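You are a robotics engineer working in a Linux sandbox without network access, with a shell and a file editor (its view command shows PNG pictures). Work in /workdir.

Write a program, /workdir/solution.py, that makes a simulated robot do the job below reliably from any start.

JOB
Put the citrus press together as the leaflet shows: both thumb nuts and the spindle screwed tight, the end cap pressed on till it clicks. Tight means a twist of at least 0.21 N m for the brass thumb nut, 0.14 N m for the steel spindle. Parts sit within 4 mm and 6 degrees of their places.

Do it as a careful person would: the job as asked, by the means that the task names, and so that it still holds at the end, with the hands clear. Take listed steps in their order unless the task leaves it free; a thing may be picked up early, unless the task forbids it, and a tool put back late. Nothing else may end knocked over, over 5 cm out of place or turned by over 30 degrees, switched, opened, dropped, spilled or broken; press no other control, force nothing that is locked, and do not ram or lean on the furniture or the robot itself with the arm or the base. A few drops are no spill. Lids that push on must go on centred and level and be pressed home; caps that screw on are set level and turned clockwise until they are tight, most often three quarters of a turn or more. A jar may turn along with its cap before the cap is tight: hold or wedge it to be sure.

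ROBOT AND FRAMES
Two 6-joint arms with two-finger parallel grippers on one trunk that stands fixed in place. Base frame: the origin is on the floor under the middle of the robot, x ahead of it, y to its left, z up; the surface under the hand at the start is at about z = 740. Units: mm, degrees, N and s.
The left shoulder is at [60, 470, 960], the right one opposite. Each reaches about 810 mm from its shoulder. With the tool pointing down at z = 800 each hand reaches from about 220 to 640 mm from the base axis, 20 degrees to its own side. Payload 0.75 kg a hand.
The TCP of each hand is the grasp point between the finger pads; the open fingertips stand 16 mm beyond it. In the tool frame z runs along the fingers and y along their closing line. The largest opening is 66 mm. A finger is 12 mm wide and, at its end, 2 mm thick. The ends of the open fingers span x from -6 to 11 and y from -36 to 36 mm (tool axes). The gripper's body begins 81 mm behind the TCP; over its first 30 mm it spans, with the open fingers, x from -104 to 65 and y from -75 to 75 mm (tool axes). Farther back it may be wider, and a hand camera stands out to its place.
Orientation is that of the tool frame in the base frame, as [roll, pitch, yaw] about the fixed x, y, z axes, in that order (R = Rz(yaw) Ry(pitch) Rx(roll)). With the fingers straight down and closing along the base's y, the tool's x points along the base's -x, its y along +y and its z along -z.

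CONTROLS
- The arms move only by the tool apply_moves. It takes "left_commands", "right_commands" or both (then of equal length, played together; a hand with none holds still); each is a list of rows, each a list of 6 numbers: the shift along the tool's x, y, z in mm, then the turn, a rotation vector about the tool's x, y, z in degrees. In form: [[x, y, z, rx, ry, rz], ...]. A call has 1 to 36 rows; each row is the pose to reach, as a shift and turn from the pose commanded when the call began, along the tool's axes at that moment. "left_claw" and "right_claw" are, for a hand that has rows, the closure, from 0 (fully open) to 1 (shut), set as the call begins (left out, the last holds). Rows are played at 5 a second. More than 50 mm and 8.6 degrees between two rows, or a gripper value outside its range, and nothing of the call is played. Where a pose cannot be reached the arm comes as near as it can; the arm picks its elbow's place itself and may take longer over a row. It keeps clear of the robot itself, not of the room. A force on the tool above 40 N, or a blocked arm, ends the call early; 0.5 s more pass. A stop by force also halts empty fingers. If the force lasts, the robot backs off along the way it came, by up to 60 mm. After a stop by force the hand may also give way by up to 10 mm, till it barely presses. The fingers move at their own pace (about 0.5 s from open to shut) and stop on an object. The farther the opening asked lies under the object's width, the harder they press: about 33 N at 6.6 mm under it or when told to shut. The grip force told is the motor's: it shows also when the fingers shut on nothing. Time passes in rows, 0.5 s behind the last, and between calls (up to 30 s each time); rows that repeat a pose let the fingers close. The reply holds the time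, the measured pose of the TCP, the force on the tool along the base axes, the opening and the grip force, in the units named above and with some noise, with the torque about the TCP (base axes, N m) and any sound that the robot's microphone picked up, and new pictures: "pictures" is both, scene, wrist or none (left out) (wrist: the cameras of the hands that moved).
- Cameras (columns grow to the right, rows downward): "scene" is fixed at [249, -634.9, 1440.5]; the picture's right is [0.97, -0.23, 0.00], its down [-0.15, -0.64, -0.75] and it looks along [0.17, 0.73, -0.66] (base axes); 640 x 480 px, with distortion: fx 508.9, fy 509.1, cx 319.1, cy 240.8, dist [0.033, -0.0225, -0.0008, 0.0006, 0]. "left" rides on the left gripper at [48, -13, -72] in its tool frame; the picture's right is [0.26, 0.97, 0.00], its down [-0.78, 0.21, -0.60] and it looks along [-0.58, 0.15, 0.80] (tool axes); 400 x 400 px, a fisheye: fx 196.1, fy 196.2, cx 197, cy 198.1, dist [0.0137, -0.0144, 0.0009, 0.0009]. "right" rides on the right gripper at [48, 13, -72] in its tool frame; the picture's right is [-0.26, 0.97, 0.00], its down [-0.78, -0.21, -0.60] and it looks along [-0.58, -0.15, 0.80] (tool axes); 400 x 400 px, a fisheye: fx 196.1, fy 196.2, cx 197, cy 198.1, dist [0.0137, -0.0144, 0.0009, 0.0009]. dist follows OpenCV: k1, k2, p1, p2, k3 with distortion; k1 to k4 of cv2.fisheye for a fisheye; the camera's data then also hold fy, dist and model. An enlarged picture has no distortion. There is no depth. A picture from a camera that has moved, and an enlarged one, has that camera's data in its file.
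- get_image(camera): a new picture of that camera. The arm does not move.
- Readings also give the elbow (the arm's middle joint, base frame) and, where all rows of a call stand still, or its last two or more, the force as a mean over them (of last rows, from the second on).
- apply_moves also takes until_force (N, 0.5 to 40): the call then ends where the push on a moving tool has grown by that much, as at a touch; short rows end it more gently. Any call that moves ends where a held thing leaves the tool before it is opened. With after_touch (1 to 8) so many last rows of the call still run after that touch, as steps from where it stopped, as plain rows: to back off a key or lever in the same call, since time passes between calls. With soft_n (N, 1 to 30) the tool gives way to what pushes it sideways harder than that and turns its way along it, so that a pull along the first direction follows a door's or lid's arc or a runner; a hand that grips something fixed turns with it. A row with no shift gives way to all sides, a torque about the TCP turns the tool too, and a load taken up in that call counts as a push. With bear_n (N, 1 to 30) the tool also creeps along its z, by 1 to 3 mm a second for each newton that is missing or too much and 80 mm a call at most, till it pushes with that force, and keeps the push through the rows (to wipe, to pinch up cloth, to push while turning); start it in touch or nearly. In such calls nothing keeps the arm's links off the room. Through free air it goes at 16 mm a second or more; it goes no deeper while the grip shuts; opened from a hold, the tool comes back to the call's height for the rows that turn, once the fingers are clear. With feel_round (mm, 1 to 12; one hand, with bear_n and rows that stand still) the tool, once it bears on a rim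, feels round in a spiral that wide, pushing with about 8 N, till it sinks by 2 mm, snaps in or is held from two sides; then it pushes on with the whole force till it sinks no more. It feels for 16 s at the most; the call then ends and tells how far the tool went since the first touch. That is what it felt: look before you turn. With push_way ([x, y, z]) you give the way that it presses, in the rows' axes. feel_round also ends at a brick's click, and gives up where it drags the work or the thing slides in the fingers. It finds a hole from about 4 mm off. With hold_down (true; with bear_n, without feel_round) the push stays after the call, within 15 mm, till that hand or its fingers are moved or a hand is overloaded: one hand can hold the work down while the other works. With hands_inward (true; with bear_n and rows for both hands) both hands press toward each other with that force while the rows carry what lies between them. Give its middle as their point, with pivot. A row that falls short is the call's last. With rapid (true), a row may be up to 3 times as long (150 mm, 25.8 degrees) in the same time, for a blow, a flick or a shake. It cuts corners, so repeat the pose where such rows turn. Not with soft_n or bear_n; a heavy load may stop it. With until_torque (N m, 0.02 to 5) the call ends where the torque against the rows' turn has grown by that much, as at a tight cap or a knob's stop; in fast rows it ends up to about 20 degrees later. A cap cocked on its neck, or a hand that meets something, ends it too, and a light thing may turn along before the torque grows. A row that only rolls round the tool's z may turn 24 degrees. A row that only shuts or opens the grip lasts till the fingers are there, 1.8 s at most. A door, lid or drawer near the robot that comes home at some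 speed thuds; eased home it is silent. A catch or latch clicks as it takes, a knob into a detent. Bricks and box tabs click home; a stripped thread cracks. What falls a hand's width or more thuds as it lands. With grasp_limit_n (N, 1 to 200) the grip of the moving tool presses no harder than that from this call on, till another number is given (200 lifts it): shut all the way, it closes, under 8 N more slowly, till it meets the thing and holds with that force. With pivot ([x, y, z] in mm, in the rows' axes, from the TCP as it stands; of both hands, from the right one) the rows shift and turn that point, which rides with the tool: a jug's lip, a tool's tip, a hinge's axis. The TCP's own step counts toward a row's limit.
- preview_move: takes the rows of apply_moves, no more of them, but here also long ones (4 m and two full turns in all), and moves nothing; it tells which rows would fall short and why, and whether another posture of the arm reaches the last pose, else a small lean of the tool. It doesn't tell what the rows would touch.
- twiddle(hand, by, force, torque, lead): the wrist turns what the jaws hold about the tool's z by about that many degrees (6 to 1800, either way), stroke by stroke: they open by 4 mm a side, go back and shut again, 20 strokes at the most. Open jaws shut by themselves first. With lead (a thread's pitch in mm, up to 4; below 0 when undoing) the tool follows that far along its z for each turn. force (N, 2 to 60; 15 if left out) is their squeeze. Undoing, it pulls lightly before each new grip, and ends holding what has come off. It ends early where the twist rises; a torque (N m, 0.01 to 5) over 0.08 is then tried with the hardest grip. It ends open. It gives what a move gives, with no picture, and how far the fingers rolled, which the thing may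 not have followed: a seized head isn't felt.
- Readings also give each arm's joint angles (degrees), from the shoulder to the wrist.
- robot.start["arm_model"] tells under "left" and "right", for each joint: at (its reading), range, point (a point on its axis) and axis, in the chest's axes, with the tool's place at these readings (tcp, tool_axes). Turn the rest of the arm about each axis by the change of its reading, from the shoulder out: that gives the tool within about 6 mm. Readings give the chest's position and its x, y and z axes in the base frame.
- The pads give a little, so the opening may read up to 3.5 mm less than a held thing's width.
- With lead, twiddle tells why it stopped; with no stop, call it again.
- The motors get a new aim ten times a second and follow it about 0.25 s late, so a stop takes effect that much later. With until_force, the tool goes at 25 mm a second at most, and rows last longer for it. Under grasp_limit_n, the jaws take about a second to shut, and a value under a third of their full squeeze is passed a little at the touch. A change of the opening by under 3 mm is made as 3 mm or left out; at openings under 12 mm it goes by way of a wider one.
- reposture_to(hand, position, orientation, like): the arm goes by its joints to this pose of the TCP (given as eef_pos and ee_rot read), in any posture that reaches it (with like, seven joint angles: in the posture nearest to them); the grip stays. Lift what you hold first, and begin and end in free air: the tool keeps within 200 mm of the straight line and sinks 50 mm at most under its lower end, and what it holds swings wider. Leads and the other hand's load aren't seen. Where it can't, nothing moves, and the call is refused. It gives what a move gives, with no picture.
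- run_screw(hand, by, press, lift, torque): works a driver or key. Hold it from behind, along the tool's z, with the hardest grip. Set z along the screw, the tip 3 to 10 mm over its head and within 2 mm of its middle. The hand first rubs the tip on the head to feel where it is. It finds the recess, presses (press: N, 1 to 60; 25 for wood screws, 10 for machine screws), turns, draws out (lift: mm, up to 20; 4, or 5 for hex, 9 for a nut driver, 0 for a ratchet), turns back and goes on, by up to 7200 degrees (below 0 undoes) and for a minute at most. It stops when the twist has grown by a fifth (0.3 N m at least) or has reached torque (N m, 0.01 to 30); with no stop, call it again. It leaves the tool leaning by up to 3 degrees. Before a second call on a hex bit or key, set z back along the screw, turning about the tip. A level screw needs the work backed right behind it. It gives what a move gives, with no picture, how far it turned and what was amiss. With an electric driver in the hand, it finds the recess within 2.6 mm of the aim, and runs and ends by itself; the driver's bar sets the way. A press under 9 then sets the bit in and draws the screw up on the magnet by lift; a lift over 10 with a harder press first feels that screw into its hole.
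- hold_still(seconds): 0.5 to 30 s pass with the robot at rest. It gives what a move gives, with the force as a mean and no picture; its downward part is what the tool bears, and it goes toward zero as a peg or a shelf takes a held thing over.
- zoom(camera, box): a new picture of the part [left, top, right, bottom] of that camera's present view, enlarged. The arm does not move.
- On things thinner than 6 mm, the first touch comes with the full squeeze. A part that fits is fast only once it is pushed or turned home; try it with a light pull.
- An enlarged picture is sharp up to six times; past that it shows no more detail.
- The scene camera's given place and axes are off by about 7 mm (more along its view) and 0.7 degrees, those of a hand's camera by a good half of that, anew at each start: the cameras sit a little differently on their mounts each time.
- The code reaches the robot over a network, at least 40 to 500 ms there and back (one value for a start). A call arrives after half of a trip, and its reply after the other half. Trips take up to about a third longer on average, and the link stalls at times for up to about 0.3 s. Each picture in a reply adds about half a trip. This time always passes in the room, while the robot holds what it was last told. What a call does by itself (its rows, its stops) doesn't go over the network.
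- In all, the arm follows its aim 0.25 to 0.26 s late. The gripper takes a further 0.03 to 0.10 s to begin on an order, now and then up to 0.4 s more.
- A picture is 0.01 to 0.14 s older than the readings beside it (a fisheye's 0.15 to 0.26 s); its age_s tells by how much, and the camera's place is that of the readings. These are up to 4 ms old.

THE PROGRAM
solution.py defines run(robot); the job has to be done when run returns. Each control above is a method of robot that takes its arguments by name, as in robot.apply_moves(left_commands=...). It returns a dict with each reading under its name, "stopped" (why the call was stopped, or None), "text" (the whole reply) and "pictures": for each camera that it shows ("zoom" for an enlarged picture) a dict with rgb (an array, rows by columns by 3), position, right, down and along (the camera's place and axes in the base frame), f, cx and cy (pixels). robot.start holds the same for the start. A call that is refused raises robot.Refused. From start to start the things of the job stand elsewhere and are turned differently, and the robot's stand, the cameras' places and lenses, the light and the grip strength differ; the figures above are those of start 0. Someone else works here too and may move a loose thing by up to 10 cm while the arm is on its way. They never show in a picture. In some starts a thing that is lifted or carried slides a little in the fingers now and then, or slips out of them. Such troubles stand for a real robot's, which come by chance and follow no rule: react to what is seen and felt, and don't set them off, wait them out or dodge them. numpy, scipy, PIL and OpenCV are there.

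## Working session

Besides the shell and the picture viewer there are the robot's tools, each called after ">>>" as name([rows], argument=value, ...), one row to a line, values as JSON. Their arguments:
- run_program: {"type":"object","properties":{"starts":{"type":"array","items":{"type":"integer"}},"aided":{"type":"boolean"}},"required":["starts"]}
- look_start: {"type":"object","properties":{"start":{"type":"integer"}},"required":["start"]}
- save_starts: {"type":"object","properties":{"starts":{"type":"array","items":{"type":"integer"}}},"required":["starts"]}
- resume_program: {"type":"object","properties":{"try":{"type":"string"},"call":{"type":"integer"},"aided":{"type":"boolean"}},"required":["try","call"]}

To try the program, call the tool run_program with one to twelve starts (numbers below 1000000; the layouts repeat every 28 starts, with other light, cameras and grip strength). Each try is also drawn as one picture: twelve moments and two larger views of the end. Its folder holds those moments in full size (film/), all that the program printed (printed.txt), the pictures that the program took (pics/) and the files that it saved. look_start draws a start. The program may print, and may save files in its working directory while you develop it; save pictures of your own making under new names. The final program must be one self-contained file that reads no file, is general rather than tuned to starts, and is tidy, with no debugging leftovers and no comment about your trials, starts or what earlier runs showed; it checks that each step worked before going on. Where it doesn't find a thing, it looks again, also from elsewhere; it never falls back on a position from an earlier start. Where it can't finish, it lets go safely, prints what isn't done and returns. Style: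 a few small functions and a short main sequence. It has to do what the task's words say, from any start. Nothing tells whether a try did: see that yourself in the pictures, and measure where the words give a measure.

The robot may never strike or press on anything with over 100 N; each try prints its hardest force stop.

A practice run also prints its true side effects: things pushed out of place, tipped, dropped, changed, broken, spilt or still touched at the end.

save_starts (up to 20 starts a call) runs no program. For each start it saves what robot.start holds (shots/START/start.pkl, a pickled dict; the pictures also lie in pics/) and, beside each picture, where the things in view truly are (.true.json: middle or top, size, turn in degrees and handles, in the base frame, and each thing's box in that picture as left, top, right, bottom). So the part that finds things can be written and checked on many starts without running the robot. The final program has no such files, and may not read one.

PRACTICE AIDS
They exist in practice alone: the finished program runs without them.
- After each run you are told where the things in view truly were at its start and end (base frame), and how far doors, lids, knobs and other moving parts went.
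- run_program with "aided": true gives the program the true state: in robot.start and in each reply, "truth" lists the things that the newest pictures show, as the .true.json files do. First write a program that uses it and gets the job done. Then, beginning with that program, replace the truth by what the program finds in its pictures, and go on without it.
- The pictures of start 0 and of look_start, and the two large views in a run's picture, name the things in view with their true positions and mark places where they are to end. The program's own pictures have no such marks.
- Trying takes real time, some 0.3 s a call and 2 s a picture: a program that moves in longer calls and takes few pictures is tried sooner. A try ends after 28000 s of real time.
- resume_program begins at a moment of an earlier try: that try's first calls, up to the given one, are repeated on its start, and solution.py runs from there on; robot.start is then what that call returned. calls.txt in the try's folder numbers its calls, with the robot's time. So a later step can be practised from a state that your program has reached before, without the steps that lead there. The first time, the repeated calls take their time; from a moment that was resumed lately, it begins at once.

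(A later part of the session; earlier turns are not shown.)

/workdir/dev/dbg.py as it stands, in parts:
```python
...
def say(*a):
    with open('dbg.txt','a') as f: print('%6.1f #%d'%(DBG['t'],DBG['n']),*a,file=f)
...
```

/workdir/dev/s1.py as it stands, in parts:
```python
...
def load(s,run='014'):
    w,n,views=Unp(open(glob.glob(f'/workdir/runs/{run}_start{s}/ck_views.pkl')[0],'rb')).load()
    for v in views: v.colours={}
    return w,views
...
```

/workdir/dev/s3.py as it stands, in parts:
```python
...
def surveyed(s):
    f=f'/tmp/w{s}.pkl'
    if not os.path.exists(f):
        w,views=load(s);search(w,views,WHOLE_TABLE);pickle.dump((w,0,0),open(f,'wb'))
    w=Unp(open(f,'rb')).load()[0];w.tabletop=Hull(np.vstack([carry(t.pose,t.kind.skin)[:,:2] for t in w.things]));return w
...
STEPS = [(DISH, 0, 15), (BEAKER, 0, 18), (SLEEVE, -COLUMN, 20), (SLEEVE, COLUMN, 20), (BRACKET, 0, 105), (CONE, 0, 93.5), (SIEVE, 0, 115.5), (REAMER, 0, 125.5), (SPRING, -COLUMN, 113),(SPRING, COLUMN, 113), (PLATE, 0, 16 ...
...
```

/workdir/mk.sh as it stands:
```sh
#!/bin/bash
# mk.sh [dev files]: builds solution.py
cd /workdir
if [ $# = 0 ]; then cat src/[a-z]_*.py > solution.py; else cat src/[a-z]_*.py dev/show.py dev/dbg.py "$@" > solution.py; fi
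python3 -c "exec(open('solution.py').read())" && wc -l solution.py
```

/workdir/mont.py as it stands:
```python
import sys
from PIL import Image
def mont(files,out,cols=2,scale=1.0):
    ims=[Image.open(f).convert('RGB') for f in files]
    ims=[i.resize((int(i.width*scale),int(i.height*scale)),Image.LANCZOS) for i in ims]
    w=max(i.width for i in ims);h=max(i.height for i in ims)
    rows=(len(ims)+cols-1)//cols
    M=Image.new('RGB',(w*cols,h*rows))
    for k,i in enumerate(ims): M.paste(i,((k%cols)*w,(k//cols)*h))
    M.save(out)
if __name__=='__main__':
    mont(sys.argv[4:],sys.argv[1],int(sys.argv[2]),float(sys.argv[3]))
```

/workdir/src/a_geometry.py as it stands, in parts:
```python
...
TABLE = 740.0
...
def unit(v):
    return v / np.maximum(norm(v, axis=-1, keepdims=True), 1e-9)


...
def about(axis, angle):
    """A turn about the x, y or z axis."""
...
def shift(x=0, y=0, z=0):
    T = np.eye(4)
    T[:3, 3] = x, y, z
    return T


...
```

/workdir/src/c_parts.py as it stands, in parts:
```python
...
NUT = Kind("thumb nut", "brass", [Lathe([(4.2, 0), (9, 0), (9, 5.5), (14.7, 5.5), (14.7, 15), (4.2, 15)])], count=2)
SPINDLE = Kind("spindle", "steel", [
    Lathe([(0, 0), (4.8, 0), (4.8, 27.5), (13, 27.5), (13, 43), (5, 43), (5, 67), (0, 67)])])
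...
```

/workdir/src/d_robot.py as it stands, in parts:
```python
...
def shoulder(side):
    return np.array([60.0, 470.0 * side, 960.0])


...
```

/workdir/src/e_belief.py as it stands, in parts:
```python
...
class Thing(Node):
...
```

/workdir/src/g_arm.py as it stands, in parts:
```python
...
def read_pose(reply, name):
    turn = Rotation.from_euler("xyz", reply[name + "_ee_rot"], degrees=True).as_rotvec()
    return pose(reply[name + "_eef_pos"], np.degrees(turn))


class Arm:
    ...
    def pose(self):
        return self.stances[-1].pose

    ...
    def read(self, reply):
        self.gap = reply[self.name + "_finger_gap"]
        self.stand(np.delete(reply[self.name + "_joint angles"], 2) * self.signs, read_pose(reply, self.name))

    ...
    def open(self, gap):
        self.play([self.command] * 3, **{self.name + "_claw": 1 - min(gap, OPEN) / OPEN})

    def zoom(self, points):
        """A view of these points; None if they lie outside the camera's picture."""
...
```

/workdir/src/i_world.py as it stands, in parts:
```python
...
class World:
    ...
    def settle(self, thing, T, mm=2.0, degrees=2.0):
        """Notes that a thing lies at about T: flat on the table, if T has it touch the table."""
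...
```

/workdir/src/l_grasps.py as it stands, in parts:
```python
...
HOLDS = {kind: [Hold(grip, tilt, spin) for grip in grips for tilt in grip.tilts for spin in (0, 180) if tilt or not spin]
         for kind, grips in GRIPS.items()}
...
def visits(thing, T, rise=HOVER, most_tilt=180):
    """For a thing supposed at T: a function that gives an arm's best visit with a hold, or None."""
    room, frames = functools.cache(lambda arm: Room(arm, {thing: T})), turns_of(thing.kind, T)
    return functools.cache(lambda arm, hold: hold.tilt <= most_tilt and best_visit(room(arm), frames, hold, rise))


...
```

>>> run_program(starts=[1,17,19])

```text
start 1: the program ran to its end; ended at 149 s after 116 calls; force stops 0; side effects: none; picture: runs/017_start1/film.png
truly, at the start (base frame, mm): press base middle [449.0, 123.0, 857.0], turned -88.0 degrees; black drip dish middle [628.0, 314.0, 747.0], turned -85.0 degrees; juice beaker middle [708.0, 296.0, 770.0], turned 82.0 degrees; wide red bracket middle [539.0, 308.0, 744.0], turned -92.0 degrees; juice cone middle [352.0, -39.0, 754.0], turned -156.0 degrees; brass pip sieve middle [295.0, -163.0, 748.0], turned -110.0 degrees; ribbed reamer middle [314.0, -246.0, 757.0], turned -56.0 degrees; black sleeve middle [642.0, -131.0, 782.0], turned 98.0 degrees; return spring middle [519.0, -287.0, 767.0], turned 11.0 degrees; black sleeve middle [548.0, -28.0, 782.0], turned 60.0 degrees; return spring middle [385.0, -222.0, 767.0], turned 22.0 degrees; domed press plate middle [381.0, 322.0, 751.0], turned -88.0 degrees; narrow red bridge middle [299.0, 342.0, 747.0], turned -78.0 degrees; black handwheel middle [336.0, 193.0, 746.0], turned 79.0 degrees; brass thumb nut middle [357.0, 115.0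, 747.0], turned 83.0 degrees; brass thumb nut middle [546.0, 162.0, 747.0], turned 58.0 degrees
truly, at the end (base frame, mm): press base middle [449.0, 123.0, 857.0], turned -88.0 degrees; black drip dish middle [628.0, 314.0, 747.0], turned -85.0 degrees; juice beaker middle [708.0, 296.0, 770.0], turned 82.0 degrees; wide red bracket middle [539.0, 308.0, 744.0], turned -92.0 degrees; juice cone middle [352.0, -39.0, 754.0], turned -156.0 degrees; brass pip sieve middle [295.0, -163.0, 748.0], turned -110.0 degrees; ribbed reamer middle [314.0, -246.0, 757.0], turned -56.0 degrees; black sleeve middle [642.0, -131.0, 782.0], turned 98.0 degrees; return spring middle [519.0, -287.0, 767.0], turned 11.0 degrees; black sleeve middle [548.0, -28.0, 782.0], turned 60.0 degrees; return spring middle [385.0, -222.0, 767.0], turned 22.0 degrees; domed press plate middle [381.0, 322.0, 751.0], turned -88.0 degrees; narrow red bridge middle [299.0, 342.0, 747.0], turned -78.0 degrees; black handwheel middle [336.0, 193.0, 746.0], turned 79.0 degrees; brass thumb nut middle [353.0, 38.0, 747.0], turned 83.0 degrees; brass thumb nut middle [546.0, 162.0, 747.0], turned 58.0 degrees

start 17: the program ran to its end; ended at 128 s after 106 calls; force stops 0; side effects: none; picture: runs/017_start17/film.png
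truly, at the start (base frame, mm): press base middle [480.0, 75.0, 857.0], turned -89.0 degrees; black drip dish middle [601.0, 135.0, 747.0], turned -116.0 degrees; juice beaker middle [641.0, 286.0, 770.0], turned -84.0 degrees; wide red bracket middle [459.0, 272.0, 744.0], turned -89.0 degrees; juice cone middle [649.0, -230.0, 755.0], turned -78.0 degrees; brass pip sieve middle [326.0, -132.0, 748.0], turned -101.0 degrees; ribbed reamer middle [267.0, -272.0, 757.0], turned 6.0 degrees; black sleeve middle [549.0, -111.0, 787.0], turned -108.0 degrees; return spring middle [615.0, 70.0, 767.0], turned 174.0 degrees; black sleeve middle [646.0, 7.0, 782.0], turned 60.0 degrees; return spring middle [295.0, -67.0, 767.0], turned 154.0 degrees; domed press plate middle [629.0, 400.0, 751.0], turned -27.0 degrees; narrow red bridge middle [310.0, 339.0, 747.0], turned -65.0 degrees; black handwheel middle [311.0, 31.0, 746.0], turned 166.0 degrees; brass thumb nut middle [319.0, 136.0, 747.0], turned 152.0 degrees; brass thumb nut middle [546.0, 290.0, 747.0], turned 110.0 degrees
truly, at the end (base frame, mm): press base middle [480.0, 75.0, 857.0], turned -89.0 degrees; black drip dish middle [601.0, 135.0, 747.0], turned -116.0 degrees; juice beaker middle [641.0, 286.0, 770.0], turned -84.0 degrees; wide red bracket middle [474.0, 342.0, 744.0], turned -88.0 degrees; juice cone middle [649.0, -230.0, 755.0], turned -78.0 degrees; brass pip sieve middle [326.0, -132.0, 748.0], turned -101.0 degrees; ribbed reamer middle [267.0, -272.0, 757.0], turned 6.0 degrees; black sleeve middle [549.0, -111.0, 787.0], turned -108.0 degrees; return spring middle [615.0, 70.0, 767.0], turned 174.0 degrees; black sleeve middle [646.0, 7.0, 782.0], turned 60.0 degrees; return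 spring middle [295.0, -67.0, 767.0], turned 154.0 degrees; domed press plate middle [629.0, 400.0, 751.0], turned -27.0 degrees; narrow red bridge middle [310.0, 339.0, 747.0], turned -65.0 degrees; black handwheel middle [311.0, 31.0, 746.0], turned 166.0 degrees; brass thumb nut middle [319.0, 136.0, 747.0], turned 152.0 degrees; brass thumb nut middle [546.0, 290.0, 747.0], turned 110.0 degrees

start 19: the program ran to its end; ended at 273 s after 196 calls; force stops 0; side effects: none; picture: runs/017_start19/film.png
truly, at the start (base frame, mm): press base middle [540.0, -32.0, 857.0], turned 32.0 degrees; black drip dish middle [479.0, 365.0, 747.0], turned -26.0 degrees; juice beaker middle [626.0, 127.0, 770.0], turned -94.0 degrees; wide red bracket middle [503.0, 202.0, 744.0], turned -110.0 degrees; juice cone middle [635.0, -220.0, 755.0], turned -78.0 degrees; brass pip sieve middle [324.0, -227.0, 748.0], turned -93.0 degrees; ribbed reamer middle [280.0, -326.0, 757.0], turned -102.0 degrees; black sleeve middle [288.0, -378.0, 782.0], turned -156.0 degrees; return spring middle [283.0, -38.0, 767.0], turned 13.0 degrees; black sleeve middle [741.0, -252.0, 782.0], turned -7.0 degrees; return spring middle [358.0, -298.0, 767.0], turned -171.0 degrees; domed press plate middle [334.0, 310.0, 751.0], turned -40.0 degrees; narrow red bridge middle [298.0, 100.0, 747.0], turned 116.0 degrees; black handwheel middle [367.0, -121.0, 746.0], turned 86.0 degrees; brass thumb nut middle [416.0, 100.0, 747.0], turned 92.0 degrees; brass thumb nut middle [620.0, 246.0, 747.0], turned -92.0 degrees
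truly, at the end (base frame, mm): press base middle [525.0, -10.0, 857.0], turned 45.0 degrees; black drip dish middle [479.0, 365.0, 747.0], turned -26.0 degrees; juice beaker middle [626.0, 127.0, 770.0], turned -94.0 degrees; wide red bracket middle [544.0, 245.0, 744.0], turned -89.0 degrees; juice cone middle [635.0, -220.0, 755.0], turned -78.0 degrees; brass pip sieve middle [324.0, -227.0, 748.0], turned -93.0 degrees; ribbed reamer middle [280.0, -326.0, 757.0], turned -102.0 degrees; return spring middle [283.0, -38.0, 767.0], turned 13.0 degrees; black sleeve middle [741.0, -252.0, 782.0], turned -7.0 degrees; return spring middle [358.0, -298.0, 767.0], turned -171.0 degrees; domed press plate middle [334.0, 310.0, 751.0], turned -40.0 degrees; narrow red bridge middle [424.0, 318.0, 747.0], turned 121.0 degrees; black handwheel middle [367.0, -121.0, 746.0], turned 86.0 degrees; brass thumb nut middle [289.0, 241.0, 747.0], turned 102.0 degrees; brass thumb nut middle [620.0, 246.0, 747.0], turned -92.0 degrees; steel spindle middle [354.0, -366.0, 753.0], turned -123.0 degrees
```

```bash
cd /workdir; for s in 1 17 19; do echo "=== $s"; grep -v "cal \|follow" runs/017_start$s/dbg.txt | cut -c1-260 | tail -32; done
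```

```text
=== 1
 116.2 #111 base(447,126,-0) sleev(642,-130,-0) bridg(297,346,-0) handw(335,196,-0) sleev(547,-25,-0) brack(539,312,-0) cap(308,101,-0) rack(503,-168,-0) dish(627,318,-0) reame(313,-245,-0) nut(356,117,-0) cone(350,-37,-0) plate(379,325,-0) nut(545,165,-0) bea
 116.2 #111 CHECKPOINT survey
 116.2 #111 SET DOWN thumb nut left [355.7  117.31 747.3 ] -> [450. 390. 740.] 0
 146.2 #114   look l r29 base 1.00 n34 s0.4; nut 0.59 n261 s0.8
 148.3 #115     go l by [ -0.4   0.7 -69.5] err [-1.5  0.2  0.3] 0.43 F [ 0. -1.  2.] 
 148.3 #116   look l r29 base 0.81 n52 s0.2; X nut 0.00 n288 s0.1
 148.3 #116 Traceback (most recent call last):
  File "solution.py", line 1803, in run
    bring_base_near(world);show_things(world);checkpoint(world,'towed')
    ~~~~~~~~~~~~~~~^^^^^^^
  File "solution.py", line 1648, in bring_base_near
    set_down(move)
    ~~~~~~~~^^^^^^
  File "solution.py", line 1795, in set_down
    say('SET DOWN',move.thing.kind.name,move.arm.name,move.thing.middle,'->',move.place.frame[:3,3],move.hold.tilt);_sd(move)
                                                                                                                    ~~~^^^^^^
  File "solution.py", line 1519, in set_down
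    pick(move)
    ~~~~^^^^^^
  File "solution.py", line 1471, in pick
    grasp(arm, thing, move.hold, approach(arm, thing, move.hold, move.pick))
                                 ~~~~~~~~^^^^^^^^^^^^^^^^^^^^^^^^^^^^^^^^^^
  File "solution.py", line 1463, in approach
    confirm(arm, thing)
    ~~~~~~~^^^^^^^^^^^^
  File "solution.py", line 1438, in confirm
    raise Trouble(f"the {thing.kind.name} is not where it was")
<run_path>.Trouble: the thumb nut is not where it was

 148.3 #116 real 135 s cpu 39 s
=== 17
  98.1 #101 base(478,68,-0) sleev(644,-1,-0) brack(458,265,-0) bridg(309,333,-0) handw(308,25,-0) cap(386,191,-0) rack(501,-177,-0) dish(599,128,-0) nut(317,130,-0) plate(630,393,-0) nut(545,283,-0) sleev(547,-119,-0) sprin(291,-73,-0) reame(262,-279,-0) sprin
  98.1 #101 CHECKPOINT survey
  98.1 #101 SET DOWN bracket left [457.73 265.13 743.98] -> [450. 345. 740.] 0
 125.9 #104   look l r89 base 0.57 n43 s0.2; bracket 0.88 n397 s0.9; nut 0.79 n74 s0.6
 127.9 #105     go l by [  3.5  -0.8 -74.8] err [2.5 0.1 2.3] 0.39 F [ 0. -1.  1.] 
 127.9 #106   look l r89 base 0.78 n124 s0.5; X bracket 0.02 n418 s0.7; dish 0.86 n36 s1.0; nut 0.82 n76 s0.9
 127.9 #106 Traceback (most recent call last):
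  File "solution.py", line 1803, in run
    bring_base_near(world);show_things(world);checkpoint(world,'towed')
    ~~~~~~~~~~~~~~~^^^^^^^
  File "solution.py", line 1648, in bring_base_near
    set_down(move)
    ~~~~~~~~^^^^^^
  File "solution.py", line 1795, in set_down
    say('SET DOWN',move.thing.kind.name,move.arm.name,move.thing.middle,'->',move.place.frame[:3,3],move.hold.tilt);_sd(move)
                                                                                                                    ~~~^^^^^^
  File "solution.py", line 1519, in set_down
    pick(move)
    ~~~~^^^^^^
  File "solution.py", line 1471, in pick
    grasp(arm, thing, move.hold, approach(arm, thing, move.hold, move.pick))
                                 ~~~~~~~~^^^^^^^^^^^^^^^^^^^^^^^^^^^^^^^^^^
  File "solution.py", line 1463, in approach
    confirm(arm, thing)
    ~~~~~~~^^^^^^^^^^^^
  File "solution.py", line 1438, in confirm
    raise Trouble(f"the {thing.kind.name} is not where it was")
<run_path>.Trouble: the bracket is not where it was

 127.9 #106 real 119 s cpu 32 s
=== 19
 259.7 #190     go l by [ -1.1  -0.3 -23.3] err [-0.1 -0.8 -0.4] 0.18 F [ 0. -1.  2.] 
 259.7 #191   look l r163 base 0.65 n221 s1.2; rack 0.96 n98 s2.3; beaker 1.00 n29 s2.2; cone 0.57 n72 s1.1
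 266.1 #192     go l by [   0.1    0.8 -199.7] err [-1.8 -0.3 -1.9] 0.52 F [-2.  2.  3.] 
 267.1 #193     go l by [1.8 0.3 1.9] err [-1.1 -0.  -1.8] 0.33 F [-1.  2.  2.] 
 268.2 #194     go l by [1.1 0.  1.8] err [-0.  -0.7  0.4] 0.32 F [-1.  1.  2.] 
 272.7 #196 apply_moves STOPPED stopped in row 10 (left hand): the held thing left the tool; the commanded pose is now the measured one
 272.7 #196 Traceback (most recent call last):
  File "solution.py", line 1803, in run
    bring_base_near(world);show_things(world);checkpoint(world,'towed')
    ~~~~~~~~~~~~~~~^^^^^^^
  File "solution.py", line 1650, in bring_base_near
    tow(pull)
    ~~~^^^^^^
  File "solution.py", line 1798, in tow
    say('TOW',p.x,heading(p.way),len(p.trail),p.hold.tilt,'from',p.world.base.pose[:2,3],heading(p.world.base.pose[:2,0]),'expect',p.trail[min(len(p.trail)-1,13)][:2,3],heading(p.trail[min(len(p.trail)-1,13)][:2,0]));_tow(p);say('TOWED',p.world.base.pose[:2,3]
                                                                                                                                                                                                                         ~~~~^^^
  File "solution.py", line 1629, in tow
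    arm.go(shift(*pull.way * (STRIDE * min(len(pull.trail) - 1, 13) + 8)) @ start, step=8, touching=True)
    ~~~~~~^^^^^^^^^^^^^^^^^^^^^^^^^^^^^^^^^^^^^^^^^^^^^^^^^^^^^^^^^^^^^^^^^^^^^^^^^^^^^^^^^^^^^^^^^^^^^^^
  File "solution.py", line 1747, in go
    A=self.pose;_go(self,*poses,**k)
                ~~~^^^^^^^^^^^^^^^^^
  File "solution.py", line 913, in go
    ~~~~~~~~~~~^^^^^^^^^^^^^^^^^^^^
    ~~~~~~~^^^^^^^^^^^^^^^^^^^^
    self.play(commands + commands[-1:])
    ~~~~~~~~~^^^^^^^^^^^^^^^^^^^^^^^^^^
  File "solution.py", line 884, in play
    raise Trouble(f"the {self.name} arm ran into something")
<run_path>.Trouble: the left arm ran into something

 272.7 #196 real 243 s cpu 52 s
```

```bash
cd /workdir; grep -v "cal \|follow" runs/017_start19/dbg.txt | cut -c1-200 | head -75; python3 - <<'E'
import pickle
L=pickle.load(open('/workdir/runs/017_start19/log.pkl','rb'))
for c,k,b,r,n in L[-3:]: print(n,c,{x:(len(y) if isinstance(y,list) else y) for x,y in k.items()});print(r['text'][:900])
E
ls runs/017_start19/film
```

```text
 101.2 #101 base(547,-37,-0) sleev(289,-381,-0) bridg(306,99,-0) brack(512,198,-0) rack(506,-290,-0) cap(395,-12,-0) handw(372,-123,-0) dish(491,362,-0) sleev(744,-260,-0) sieve(328,-229,-0) nut(629,2
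 101.2 #101 CHECKPOINT survey
 101.2 #101 SET DOWN bridge left [305.77  98.58 746.96] -> [435. 315. 740.] 0
 130.6 #104   look l r85 bridge 0.83 n229 s1.2
 132.5 #105     go l by [ -0.8   0.6 -69.4] err [ 0.2 -2.5  2. ] 0.79 F [0. 0. 2.] 
 132.5 #106   look l r85 bridge 0.79 n217 s0.5; cap 0.74 n23 s0.3
 133.7 #107     go l by [ 0.3  1.8 -2.2] err [-0.3  0.8  0.1] 0.31 F [-2.  2.  1.] 
 135.2 #108     go l by [  0.3  -0.8 -21.7] err [ 0.9 -0.1  1.1] 0.22 F [-0. -0.  2.] 
 136.2 #109     go l by [-0.9  0.1 -1.1] err [-0.1  0.1 -0.1] 0.18 F [-1. -0.  2.] 
 139.2 #111     go l by [ 0.  0. 15.] err [-0.7  0.5 -1.5] 0.23 F [ 1. -2. -5.] 
 140.8 #112     go l by [ 0.  0. 75.] err [-1.8  3.5 -2.1] 0.54 F [ 1. -1. -4.] 
 140.8 #113   look l r85 bridge 0.87 n241 s0.7
 145.4 #115     go l by [ -0.1   1.1 -77.8] err [ 0.3 -0.8  0.4] 0.32 F [ 1.  0. -0.] 
 145.4 #116   look l r85 bridge 0.76 n254 s0.3; bracket 0.87 n182 s0.8; dish 0.79 n79 s1.2; plate 0.70 n88 s0.9
 146.8 #117     go l by [-0.4  0.3 -6.8] err [-0.1 -0.2 -0.4] 0.21 F [0. 0. 0.] 
 148.3 #118     go l by [ 0.1  0.2 -8.6] err [ 0.6 -0.7  2.1] 0.14 F [0. 0. 8.] T
 151.3 #120     go l by [ 0.  0. 25.] err [ 0.1 -0.3  0.7] 0.05 F [ 2. -0. -3.] 
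 153.0 #121     go l by [ 0.  0. 65.] err [-1.1  1.1  0.5] 0.10 F [ 1.  1. -2.] 
 153.0 #122   look l r85 bridge 0.85 n267 s1.0; bracket 0.86 n157 s0.6; dish 0.87 n201 s0.3; plate 0.51 n229 s1.1
 153.0 #122 SET DOWN bracket left [511.86 198.3  743.93] -> [555. 240. 740.] 0
 160.1 #125   look l r89 bridge 0.76 n190 s1.5; bracket 0.85 n392 s1.6
 162.0 #126     go l by [ -1.1   1.  -75.5] err [ 0.5 -1.5  1.7] 0.49 F [ 1. -0.  1.] 
 162.0 #127   look l r89 bridge 0.83 n226 s1.5; bracket 0.89 n416 s0.9; nut 0.87 n62 s0.7
 163.3 #128     go l by [-0.5  0.1 -2.3] err [ 0.9 -0.9  1.3] 0.19 F [-4.  2.  0.] 
 164.8 #129     go l by [ -0.9   0.9 -17.8] err [ 1.1 -0.7  1.8] 0.43 F [1. 0. 1.] 
 165.8 #130     go l by [-1.1  0.7 -1.8] err [-0.6  0.2 -1.3] 0.18 F [-3.  2.  2.] 
 166.8 #131     go l by [ 0.6 -0.2  1.3] err [ 0.  -0.2 -0.6] 0.21 F [ 5. -2. -2.] 
 169.8 #133     go l by [ 0.  0. 15.] err [-0.2  0.4 -1.7] 0.23 F [ 3. -2. -4.] 
 171.5 #134     go l by [ 0.  0. 75.] err [-0.5  0.2 -3.4] 0.28 F [ 2. -3. -4.] 
 171.5 #135   look l r89 bridge 0.74 n65 s0.7; bracket 0.91 n451 s0.7; nut 0.96 n22 s0.6; nut 0.85 n24 s0.3; beaker 0.68 n17 s0.4
 175.2 #137     go l by [ -0.5  -1.3 -75.2] err [-0.5  0.9 -0.2] 0.27 F [ 0. -0.  0.] 
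 175.2 #138   look l r89 bridge 1.00 n18 s0.3; bracket 0.84 n444 s0.6; nut 0.70 n26 s0.6; beaker 0.81 n49 s0.3
 176.5 #139     go l by [ 0.9 -1.6 -6.5] err [-1.5  1.5 -2.3] 0.44 F [-3.  2. -1.] 
 177.6 #140     go l by [ 1.5 -1.5  2.3] err [-1.   0.3 -2.5] 0.18 F [ 4. -1. -4.] 
 178.6 #141     go l by [ 1.  -0.3  2.5] err [-0.2  0.5 -1.7] 0.11 F [ 3. -1. -4.] 
 179.6 #142     go l by [ 0.2 -0.5  1.7] err [0.3 0.2 0.5] 0.16 F [ 1.  1. -4.] 
 181.2 #143     go l by [-0.3 -0.2 -9.5] err [-0.   0.2  2. ] 0.16 F [-0.  2.  6.] T
 184.2 #145     go l by [ 0.  0. 25.] err [ 2.2 -1.   3.5] 0.23 F [ 1. -0. -1.] 
 185.9 #146     go l by [ 0.  0. 65.] err [ 0.3 -0.7  1.3] 0.12 F [ 1. -1. -2.] 
 185.9 #147   look l r89 bridge 0.90 n176 s1.2; bracket 0.86 n389 s1.4; nut 0.80 n71 s0.7
 185.9 #147 SET DOWN end cap right [394.97 -12.41 748.45] -> [ 270. -135.  740.] 0
 196.4 #150   look r r24 cap 0.79 n220 s1.5
 198.3 #151     go r by [  1.1  -2.  -67.4] err [-0.4  0.3 -0.8] 0.22 F [1. 1. 2.] 
 198.3 #152   look r r24 cap 0.54 n313 s1.5
 200.1 #153     go r by [ -0.2  -0.7 -22.9] err [ 0.1 -0.3 -1.4] 0.44 F [1. 0. 2.] 
 201.1 #154     go r by [-0.1  0.3  1.4] err [ 0.2 -0.9  0.2] 0.25 F [ 5.  7. -2.] 
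 204.1 #156     go r by [ 0.  0. 15.] err [ 0.8  1.4 -0.1] 0.11 F [-1.  1. -3.] 
 205.8 #157     go r by [ 0.  0. 75.] err [ 1.2 -0.2  0.9] 0.17 F [-0.  1. -2.] 
 205.8 #158   look r r24 cap 0.71 n162 s1.0
 212.1 #160     go r by [ -1.   -1.4 -78.4] err [0.  1.  1.7] 0.29 F [1. 1. 2.] 
 212.1 #161   look r r24 cap 0.73 n172 s0.2
 213.7 #162     go r by [ 0.9 -3.  -7.7] err [0.1 1.1 0.6] 0.26 F [1. 1. 1.] 
 215.3 #163     go r by [-0.1 -1.1 -9.6] err [0.2 0.6 2.9] 0.27 F [-2. -2. 11.] T
 218.1 #165     go r by [ 0.  0. 25.] err [-0.6 -0.3  0.5] 0.19 F [ 0.  1. -3.] 
 219.8 #166     go r by [ 0.  0. 65.] err [ 0.4 -0.1 -1.4] 0.25 F [-0.  1. -2.] 
 219.8 #167   look r r24 cap 0.64 n230 s1.9
 219.8 #167 SET DOWN thumb nut left [424.14  97.7  747.42] -> [300. 240. 740.] 0
 227.8 #170   look l r29 nut 0.52 n248 s1.8
 229.6 #171     go l by [  0.9   1.3 -75.2] err [ 0.3 -0.2 -0.2] 0.15 F [-1. -0.  0.] 
 229.6 #172   look l r29 nut 0.61 n285 s0.7
 231.3 #173     go l by [ -0.1   0.2 -19.2] err [-0.2  0.4 -0.7] 0.26 F [-1.  2.  2.] 
 234.4 #175     go l by [ 0.  0. 15.] err [-0.1 -0.7 -0.8] 0.13 F [ 2. -2. -3.] 
 236.0 #176     go l by [ 0.  0. 75.] err [-0.2  0.5 -0.1] 0.38 F [ 1. -0. -3.] 
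 236.0 #177   look l r29 nut 0.60 n271 s0.5
 240.3 #179     go l by [ -1.2  -0.8 -79.4] err [-1.5  0.6 -0.3] 0.18 F [ 1. -0.  1.] 
 240.3 #180   look l r29 nut 0.59 n272 s0.3
 241.6 #181     go l by [ 1.1 -0.7 -5.8] err [-0.7  0.7  0.3] 0.27 F [0. 0. 1.] 
 243.2 #182     go l by [ 0.7 -0.7 -9.3] err [-0.   0.3  2.2] 0.18 F [-4.  4. 13.] T
 246.3 #184     go l by [ 0.  0. 25.] err [ 0.3  0.5 -0.2] 0.44 F [ 1. -0. -3.] 
 247.9 #185     go l by [ 0.  0. 65.] err [-1.5  2.  -2. ] 0.06 F [-0. -0. -3.] 
 247.9 #186   look l r29 nut 0.58 n258 s1.7
 247.9 #186 TOW -58.0 143.8245456202697 31 60 from [546.61 -37.26] -148.52662838432775 expect [464.89  18.04] -116.91584332083255
 257.8 #189   look l r163 base 0.74 n252 s2.1; rack 0.99 n107 s3.0; sleeve 0.88 n48 s1.4; cone 0.66 n97 s1.8
 259.7 #190     go l by [ -1.1  -0.3 -23.3] err [-0.1 -0.8 -0.4] 0.18 F [ 0. -1.  2.] 
 259.7 #191   look l r163 base 0.65 n221 s1.2; rack 0.96 n98 s2.3; beaker 1.00 n29 s2.2; cone 0.57 n72 s1.1
194 apply_moves {'left_commands': 2}
time_s: 268.2
left_eef_pos: [600.9, 10.1, 799.3]
left_ee_rot: [-174.4, 58.0, 156.0]
left_ft_force: [-0.8, 1.1, 1.8]
left_ft_torque: [0.0, 0.02, -0.05]
left_finger_gap: 36.0
left_grasp_force: 0.0
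left_joint angles: [43.4, 59.3, 0.0, 62.4, 94.5, -10.8, -84.4]
left_elbow: [269.0, 272.0, 1062.1]
right_eef_pos: [268.5, -131.4, 853.7]
right_ee_rot: [179.9, -0.6, -22.2]
right_ft_force: [0.8, 1.0, -1.2]
right_ft_torque: [0.01, 0.0, 0.02]
right_finger_gap: 35.9
right_grasp_force: 0.0
right_joint angles: [58.7, 18.5, 0.0, 106.5, -0.8, 54.9, -98.7]
right_elbow: [139.0, -340.0, 1225.9]
left joints allow a turn about the tool's z of: [90.0, -260.0]
chest position: [-0.1, 0.1, 960.0]
chest axes: [[1.0, 0.0, 0.0], [0.0, 1.0, 0.0], [0.0, 0.0, 1.0]]
195 apply_moves {'left_commands': 4, 'left_claw': 1}
time_s: 269.8
left_eef_pos: [602.3, 10.9, 799.7]
left_ee_rot: [-174.4, 58.2, 156.1]
left_ft_force: [-1.2, 1.0, 1.5]
left_mean force: [-0.48, 0.81, 1.54]
left_ft_torque: [-0.04, 0.01, -0.05]
left_finger_gap: 11.6
left_grasp_force: 32.2
left_joint angles: [43.3, 59.3, 0.0, 62.4, 93.4, -10.9, -83.2]
left_elbow: [270.0, 272.0, 1062.0]
right_eef_pos: [268.5, -131.4, 853.8]
right_ee_rot: [179.9, -0.6, -22.2]
right_ft_force: [0.1, 1.3, -0.4]
right_mean force: [0.57, 0.51, -0.71]
right_ft_torque: [0.04, -0.02, 0.02]
right_finger_gap: 35.9
right_grasp_force: 0.1
right_joint angles: [58.7, 18.5, 0.0, 106.5, -0.8, 54.9, -98.7]
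right_elbow: [139.0, -340.0, 1225.9]
left joints allow a turn about the tool's z of: [90.0, -260.0]
chest position: [-0.1, 0.1, 960.0]
chest axes: [[1.0, 0.0, 0.0], [0.0, 1.0, 0.0], [0.0, 0.0, 1.0]]
196 apply_moves {'left_commands': 19}
time_s: 272.7
left_eef_pos: [545.6, 58.8, 793.2]
left_ee_rot: [-176.5, 55.9, 156.3]
left_ft_force: [-0.6, 0.8, -0.2]
left_ft_torque: [-0.03, -0.05, 0.08]
left_finger_gap: 0.0
left_grasp_force: 25.4
left_joint angles: [44.5, 48.1, 0.0, 86.6, 56.2, -16.6, -43.2]
left_elbow: [247.1, 285.1, 1115.9]
right_eef_pos: [268.8, -130.9, 853.9]
right_ee_rot: [-179.9, -0.6, -22.2]
right_ft_force: [0.9, 1.8, 0.8]
right_ft_torque: [-0.07, 0.04, 0.01]
right_finger_gap: 35.9
right_grasp_force: 0.0
right_joint angles: [58.7, 18.5, 0.0, 106.5, -0.8, 54.8, -98.7]
right_elbow: [139.0, -340.0, 1225.9]
left joints allow a turn about the tool's z of: [130.0, -220.0]
chest position: [-0.1, 0.1, 960.0]
chest axes: [[1.0, 0.0, 0.0], [0.0, 1.0, 0.0], [0.0, 0.0, 1.0]]
stopped in row 10 (left hand): the held thing left the tool; the commanded pose is now the measured one
00_0s.png
01_19s.png
02_31s.png
03_48s.png
04_70s.png
05_90s.png
06_129s.png
07_151s.png
08_180s.png
09_218s.png
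10_243s.png
11_273s.png
```

View /workdir/runs/017_start19/film.png

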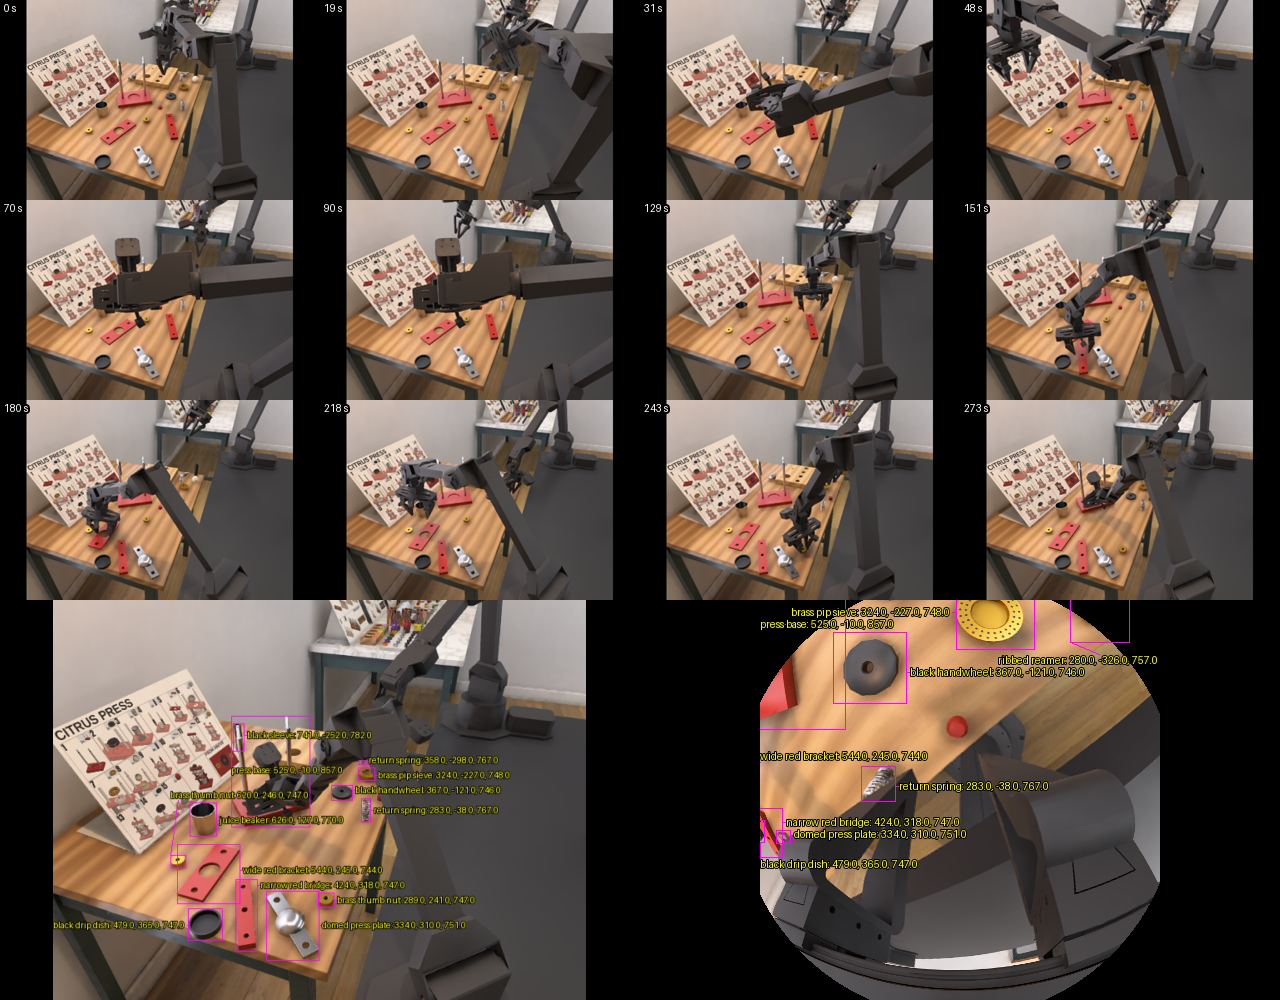

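```bash
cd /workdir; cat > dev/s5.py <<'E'
exec(open('/workdir/dev/s3.py').read().split("if __name__=='__main__':\n  for s in map(int,sys.argv[1:]):\n    w=surveyed")[0])
w=surveyed(10);w.things=[w.base]
def table(far,az):
  for rel in range(0,180,22):
    P=shoulder(1)+about('z',az)[:3,0]*far;w.things=[w.base];w.settle(w.base,shift(P[0],P[1],TABLE)@about('z',az+rel));out=[]
    for k,x,z in STEPS:
        goal=w.base.pose@shift(x,0,z);t=Thing(k);v=visits(t,goal,max(260-z,50),0 if k is NUT else 180)
        o=[(h.cost+p.cost,h.tilt) for h in HOLDS[k] if (p:=v(w.arms[0],h))]
        out.append('%s:%s'%(k.name.split()[-1][:3],'%d(%.1f)'%min(o)[::-1] if o else '--'))
        w.settle(t,goal@shift(z=-22*(k is SPINDLE)))
    print(far,az,rel,' '.join(out),flush=True)
table(float(sys.argv[1]),float(sys.argv[2]))
E
(python3 dev/s5.py 430 -45 > /tmp/a.txt 2>&1 &) ; python3 dev/s5.py 480 -45; sleep 3; cat /tmp/a.txt
```

```text
480.0 -45.0 0 dis:45(4.4) bea:50(3.4) sle:55(2.6) sle:55(2.8) bra:33(4.1) con:0(2.9) sie:0(1.6) rea:0(1.8) spr:0(1.3) spr:35(1.9) pla:0(0.7) bri:0(0.5) nut:0(0.7) nut:-- spi:0(0.5) han:0(0.7) cap:0(1.2)
480.0 -45.0 22 dis:45(4.1) bea:50(3.3) sle:55(2.6) sle:55(2.8) bra:33(3.7) con:0(3.1) sie:0(1.5) rea:0(1.7) spr:0(1.3) spr:35(1.8) pla:0(0.7) bri:0(0.5) nut:0(0.7) nut:0(2.0) spi:0(0.5) han:0(0.7) cap:0(1.2)
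480.0 -45.0 44 dis:-- bea:50(3.2) sle:55(2.5) sle:55(2.6) bra:33(3.7) con:0(3.3) sie:0(1.5) rea:0(1.7) spr:0(1.3) spr:35(1.9) pla:0(0.8) bri:0(0.5) nut:0(0.8) nut:0(1.2) spi:0(0.5) han:0(0.7) cap:0(1.2)
480.0 -45.0 66 dis:-- bea:50(3.3) sle:62(2.6) sle:55(2.6) bra:33(3.8) con:0(3.4) sie:0(1.5) rea:0(1.7) spr:0(1.3) spr:0(1.5) pla:0(0.8) bri:0(0.5) nut:0(0.8) nut:0(0.8) spi:0(0.5) han:0(0.7) cap:0(1.2)
480.0 -45.0 88 dis:-- bea:-- sle:55(2.6) sle:55(2.6) bra:33(3.8) con:0(3.3) sie:0(1.5) rea:0(1.7) spr:0(1.3) spr:0(1.4) pla:0(0.9) bri:0(0.6) nut:0(0.8) nut:0(0.8) spi:0(0.5) han:0(0.7) cap:0(1.2)
480.0 -45.0 110 dis:-- bea:50(3.1) sle:55(2.7) sle:55(2.6) bra:33(3.8) con:0(3.1) sie:0(1.5) rea:0(1.7) spr:0(1.5) spr:0(1.3) pla:0(0.8) bri:0(0.5) nut:0(0.8) nut:0(0.8) spi:0(0.5) han:0(0.7) cap:0(1.2)
480.0 -45.0 132 dis:45(4.0) bea:50(3.2) sle:55(2.7) sle:55(2.5) bra:33(3.7) con:0(2.9) sie:0(1.6) rea:0(1.7) spr:35(1.8) spr:0(1.3) pla:0(0.8) bri:0(0.5) nut:0(1.1) nut:0(0.8) spi:0(0.5) han:0(0.7) cap:0(1.2)
480.0 -45.0 154 dis:45(4.1) bea:50(3.3) sle:55(2.7) sle:55(2.6) bra:33(3.7) con:0(2.8) sie:0(1.7) rea:0(1.9) spr:35(1.8) spr:0(1.3) pla:0(0.7) bri:0(0.5) nut:0(1.8) nut:0(0.7) spi:0(0.5) han:0(0.7) cap:0(1.2)
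480.0 -45.0 176 dis:45(4.3) bea:50(3.4) sle:55(2.8) sle:55(2.5) bra:33(4.1) con:0(2.7) sie:0(1.6) rea:0(1.8) spr:35(1.8) spr:0(1.3) pla:0(0.7) bri:0(0.5) nut:-- nut:0(0.7) spi:0(0.5) han:0(0.7) cap:0(1.2)
430.0 -45.0 0 dis:45(4.2) bea:50(3.3) sle:55(2.6) sle:55(2.8) bra:33(4.4) con:0(2.9) sie:0(1.6) rea:0(1.8) spr:0(1.3) spr:0(1.3) pla:0(0.7) bri:0(0.4) nut:0(0.7) nut:0(0.7) spi:0(0.4) han:0(0.7) cap:0(1.1)
430.0 -45.0 22 dis:45(4.1) bea:50(3.3) sle:55(2.6) sle:55(2.7) bra:33(3.8) con:0(3.1) sie:0(1.5) rea:0(1.7) spr:0(1.3) spr:0(1.3) pla:0(0.7) bri:0(0.5) nut:0(0.7) nut:0(0.7) spi:0(0.4) han:0(0.6) cap:0(1.1)
430.0 -45.0 44 dis:-- bea:50(3.2) sle:55(2.6) sle:55(2.6) bra:33(3.7) con:0(3.3) sie:0(1.5) rea:0(1.7) spr:0(1.3) spr:0(1.3) pla:0(0.7) bri:0(0.5) nut:0(0.8) nut:0(0.8) spi:0(0.4) han:0(0.7) cap:0(1.2)
430.0 -45.0 66 dis:-- bea:50(3.2) sle:55(2.7) sle:55(2.6) bra:33(3.8) con:0(3.4) sie:0(1.5) rea:0(1.7) spr:0(1.3) spr:0(1.3) pla:0(0.8) bri:0(0.5) nut:0(0.8) nut:0(0.8) spi:0(0.4) han:0(0.7) cap:0(1.2)
430.0 -45.0 88 dis:-- bea:-- sle:55(2.8) sle:55(2.6) bra:33(3.8) con:0(3.3) sie:0(1.5) rea:0(1.7) spr:0(1.3) spr:0(1.3) pla:0(0.8) bri:0(0.6) nut:0(0.8) nut:0(0.8) spi:0(0.4) han:0(0.7) cap:0(1.1)
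430.0 -45.0 110 dis:-- bea:50(3.0) sle:55(2.6) sle:55(2.6) bra:33(3.8) con:0(3.1) sie:0(1.5) rea:0(1.7) spr:0(1.3) spr:0(1.3) pla:0(0.8) bri:0(0.5) nut:0(0.8) nut:0(0.8) spi:0(0.4) han:0(0.7) cap:0(1.1)
430.0 -45.0 132 dis:45(4.0) bea:50(3.1) sle:55(2.7) sle:55(2.5) bra:33(3.7) con:0(2.9) sie:0(1.6) rea:0(1.7) spr:0(1.3) spr:0(1.3) pla:0(0.8) bri:0(0.5) nut:0(0.7) nut:0(0.7) spi:0(0.4) han:0(0.6) cap:0(1.1)
430.0 -45.0 154 dis:45(4.2) bea:50(3.3) sle:55(2.7) sle:55(2.6) bra:33(3.7) con:0(2.8) sie:0(1.7) rea:0(1.9) spr:0(1.3) spr:0(1.3) pla:0(0.7) bri:0(0.5) nut:0(0.7) nut:0(0.7) spi:0(0.4) han:0(0.7) cap:0(1.1)
```

```bash
cd /workdir; grep -n "" runs/017_start19/calls.txt | tail -3; cat > dev/x7.py <<'E'
def run(robot):
    r=robot.start;way=about('z',143.8)[:3,0]
    def show(r): say(r['left_eef_pos'],r['left_ft_force'],r['left_ft_torque'],r['left_finger_gap'],r['left_grasp_force'],r['stopped'])
    robot.zoom(camera='left',box=[100,130,300,330])
    R=read_pose(r,'left')[:3,:3];v=R.T@way
    for k in range(7):
        r=robot.apply_moves(left_commands=[list(v*5)+[0,0,0],list(v*10)+[0,0,0],list(v*10)+[0,0,0]]);show(r)
        if k%2: robot.zoom(camera='left',box=[100,130,300,330])
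E
./mk.sh dev/x7.py
```

```text
194:194 268.2 s apply_moves
195:195 269.8 s apply_moves
196:196 272.7 s apply_moves
1759 solution.py
```

>>> resume_program(try="017_start19", call=195)

```text
start 19: the program ran to its end; ended at 280 s after 11 calls; force stops 0; side effects: none; picture: runs/018_start19/film.png
truly, at the start (base frame, mm): press base middle [540.0, -32.0, 857.0], turned 32.0 degrees; black drip dish middle [479.0, 365.0, 747.0], turned -26.0 degrees; juice beaker middle [626.0, 127.0, 770.0], turned -94.0 degrees; wide red bracket middle [503.0, 202.0, 744.0], turned -110.0 degrees; juice cone middle [635.0, -220.0, 755.0], turned -78.0 degrees; brass pip sieve middle [324.0, -227.0, 748.0], turned -93.0 degrees; ribbed reamer middle [280.0, -326.0, 757.0], turned -102.0 degrees; black sleeve middle [288.0, -378.0, 782.0], turned -156.0 degrees; return spring middle [283.0, -38.0, 767.0], turned 13.0 degrees; black sleeve middle [741.0, -252.0, 782.0], turned -7.0 degrees; return spring middle [358.0, -298.0, 767.0], turned -171.0 degrees; domed press plate middle [334.0, 310.0, 751.0], turned -40.0 degrees; narrow red bridge middle [298.0, 100.0, 747.0], turned 116.0 degrees; black handwheel middle [367.0, -121.0, 746.0], turned 86.0 degrees; brass thumb nut middle [416.0, 100.0, 747.0], turned 92.0 degrees; brass thumb nut middle [620.0, 246.0, 747.0], turned -92.0 degrees
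truly, at the end (base frame, mm): press base middle [523.0, -11.0, 857.0], turned 47.0 degrees; black drip dish middle [479.0, 365.0, 747.0], turned -26.0 degrees; juice beaker middle [626.0, 127.0, 770.0], turned -94.0 degrees; wide red bracket middle [544.0, 245.0, 744.0], turned -89.0 degrees; juice cone middle [635.0, -220.0, 755.0], turned -78.0 degrees; brass pip sieve middle [324.0, -227.0, 748.0], turned -93.0 degrees; ribbed reamer middle [280.0, -326.0, 757.0], turned -102.0 degrees; return spring middle [283.0, -38.0, 767.0], turned 13.0 degrees; black sleeve middle [741.0, -252.0, 782.0], turned -7.0 degrees; return spring middle [358.0, -298.0, 767.0], turned -171.0 degrees; domed press plate middle [334.0, 310.0, 751.0], turned -40.0 degrees; narrow red bridge middle [424.0, 318.0, 747.0], turned 121.0 degrees; black handwheel middle [367.0, -121.0, 746.0], turned 86.0 degrees; brass thumb nut middle [289.0, 241.0, 747.0], turned 102.0 degrees; brass thumb nut middle [620.0, 246.0, 747.0], turned -92.0 degrees; steel spindle middle [354.0, -366.0, 753.0], turned -123.0 degrees
```

```bash
cd /workdir; cat runs/018_start19/dbg.txt; ls runs/018_start19/pics | head; python3 mont.py /tmp/m.png 4 0.6 runs/018_start19/pics/*zoom*.png
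```

```text
   0.0 #0 [598.1, 17.3, 797.6] [10.5, -7.1, 0.1] [-0.04, 0.01, 0.05] 11.7 32.4 None
   0.0 #0 [592.0, 25.7, 795.4] [11.4, -6.8, -0.7] [-0.06, -0.06, 0.0] 11.7 32.0 None
   0.0 #0 [585.3, 34.0, 793.7] [11.3, -7.0, -0.8] [-0.05, -0.02, -0.01] 11.7 32.0 None
   0.0 #0 [578.4, 42.3, 792.1] [11.4, -5.7, -0.1] [-0.03, 0.01, -0.04] 11.7 32.2 None
   0.0 #0 [571.2, 50.3, 791.0] [11.6, -6.5, -0.9] [0.03, 0.02, -0.07] 11.7 31.7 None
   0.0 #0 [549.7, 45.3, 788.6] [0.6, -0.7, 0.0] [0.01, 0.09, -0.06] 0.0 24.8 stopped in row 3 (left hand): the held thing left the tool; the commanded pose is now the measured one
   0.0 #0 [540.9, 53.8, 776.7] [3.4, -3.0, -3.4] [-0.01, 0.12, 0.0] 0.0 25.0 None
225_zoom.json
225_zoom.png
229_zoom.json
229_zoom.png
232_zoom.json
232_zoom.png
235_zoom.json
235_zoom.png
```

View /tmp/m.png

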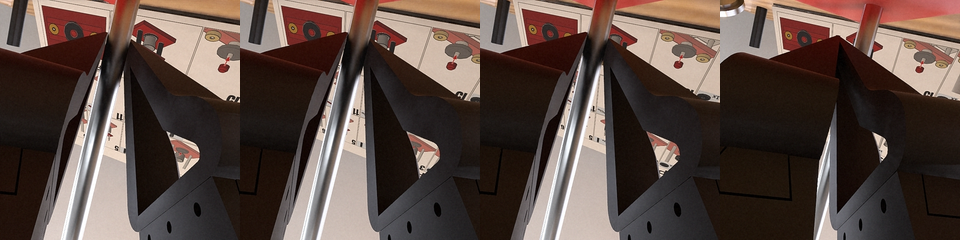

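```bash
cd /workdir; cat > dev/x7.py <<'E'
def run(robot):
    r=robot.start;way=about('z',150)[:3,0]
    def show(r): say(r['left_eef_pos'],r['left_ee_rot'],r['left_ft_force'],r['left_ft_torque'],r['left_finger_gap'],r['left_grasp_force'],r['stopped'])
    R=read_pose(r,'left')[:3,:3];v=R.T@way;h=R.T@unit(R[:,2]*[1,1,0])
    r=robot.apply_moves(left_commands=[list(h*k)+[0,0,0] for k in (6,12,18,24,24)]);show(r)
    r=robot.apply_moves(left_commands=[[0]*6]*4,left_claw=1);show(r)
    robot.zoom(camera='left',box=[100,130,300,330])
    for k in range(6):
        r=robot.apply_moves(left_commands=[list(v*k)+[0,0,0] for k in (6,12,18,24,24)]);show(r)
        if r['stopped']: break
        if k%2: robot.zoom(camera='left',box=[100,130,300,330])
E
./mk.sh dev/x7.py
```

```text
1762 solution.py
```

>>> resume_program(try="017_start19", call=194)

```text
start 19: the program ran to its end; ended at 282 s after 12 calls; force stops 0; side effects: cp base is still touched; picture: runs/019_start19/film.png
truly, at the start (base frame, mm): press base middle [540.0, -32.0, 857.0], turned 32.0 degrees; black drip dish middle [479.0, 365.0, 747.0], turned -26.0 degrees; juice beaker middle [626.0, 127.0, 770.0], turned -94.0 degrees; wide red bracket middle [503.0, 202.0, 744.0], turned -110.0 degrees; juice cone middle [635.0, -220.0, 755.0], turned -78.0 degrees; brass pip sieve middle [324.0, -227.0, 748.0], turned -93.0 degrees; ribbed reamer middle [280.0, -326.0, 757.0], turned -102.0 degrees; black sleeve middle [288.0, -378.0, 782.0], turned -156.0 degrees; return spring middle [283.0, -38.0, 767.0], turned 13.0 degrees; black sleeve middle [741.0, -252.0, 782.0], turned -7.0 degrees; return spring middle [358.0, -298.0, 767.0], turned -171.0 degrees; domed press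 plate middle [334.0, 310.0, 751.0], turned -40.0 degrees; narrow red bridge middle [298.0, 100.0, 747.0], turned 116.0 degrees; black handwheel middle [367.0, -121.0, 746.0], turned 86.0 degrees; brass thumb nut middle [416.0, 100.0, 747.0], turned 92.0 degrees; brass thumb nut middle [620.0, 246.0, 747.0], turned -92.0 degrees
truly, at the end (base frame, mm): press base middle [477.0, 17.0, 857.0], turned 74.0 degrees; black drip dish middle [479.0, 365.0, 747.0], turned -26.0 degrees; juice beaker middle [626.0, 127.0, 770.0], turned -94.0 degrees; wide red bracket middle [544.0, 245.0, 744.0], turned -89.0 degrees; juice cone middle [635.0, -220.0, 755.0], turned -78.0 degrees; brass pip sieve middle [324.0, -227.0, 748.0], turned -93.0 degrees; ribbed reamer middle [280.0, -326.0, 757.0], turned -102.0 degrees; return spring middle [283.0, -38.0, 767.0], turned 13.0 degrees; black sleeve middle [741.0, -252.0, 782.0], turned -7.0 degrees; return spring middle [358.0, -298.0, 767.0], turned -171.0 degrees; domed press plate middle [334.0, 310.0, 751.0], turned -40.0 degrees; narrow red bridge middle [424.0, 318.0, 747.0], turned 121.0 degrees; black handwheel middle [367.0, -121.0, 746.0], turned 86.0 degrees; brass thumb nut middle [289.0, 241.0, 747.0], turned 102.0 degrees; brass thumb nut middle [620.0, 246.0, 747.0], turned -92.0 degrees; steel spindle middle [354.0, -366.0, 753.0], turned -123.0 degrees
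```

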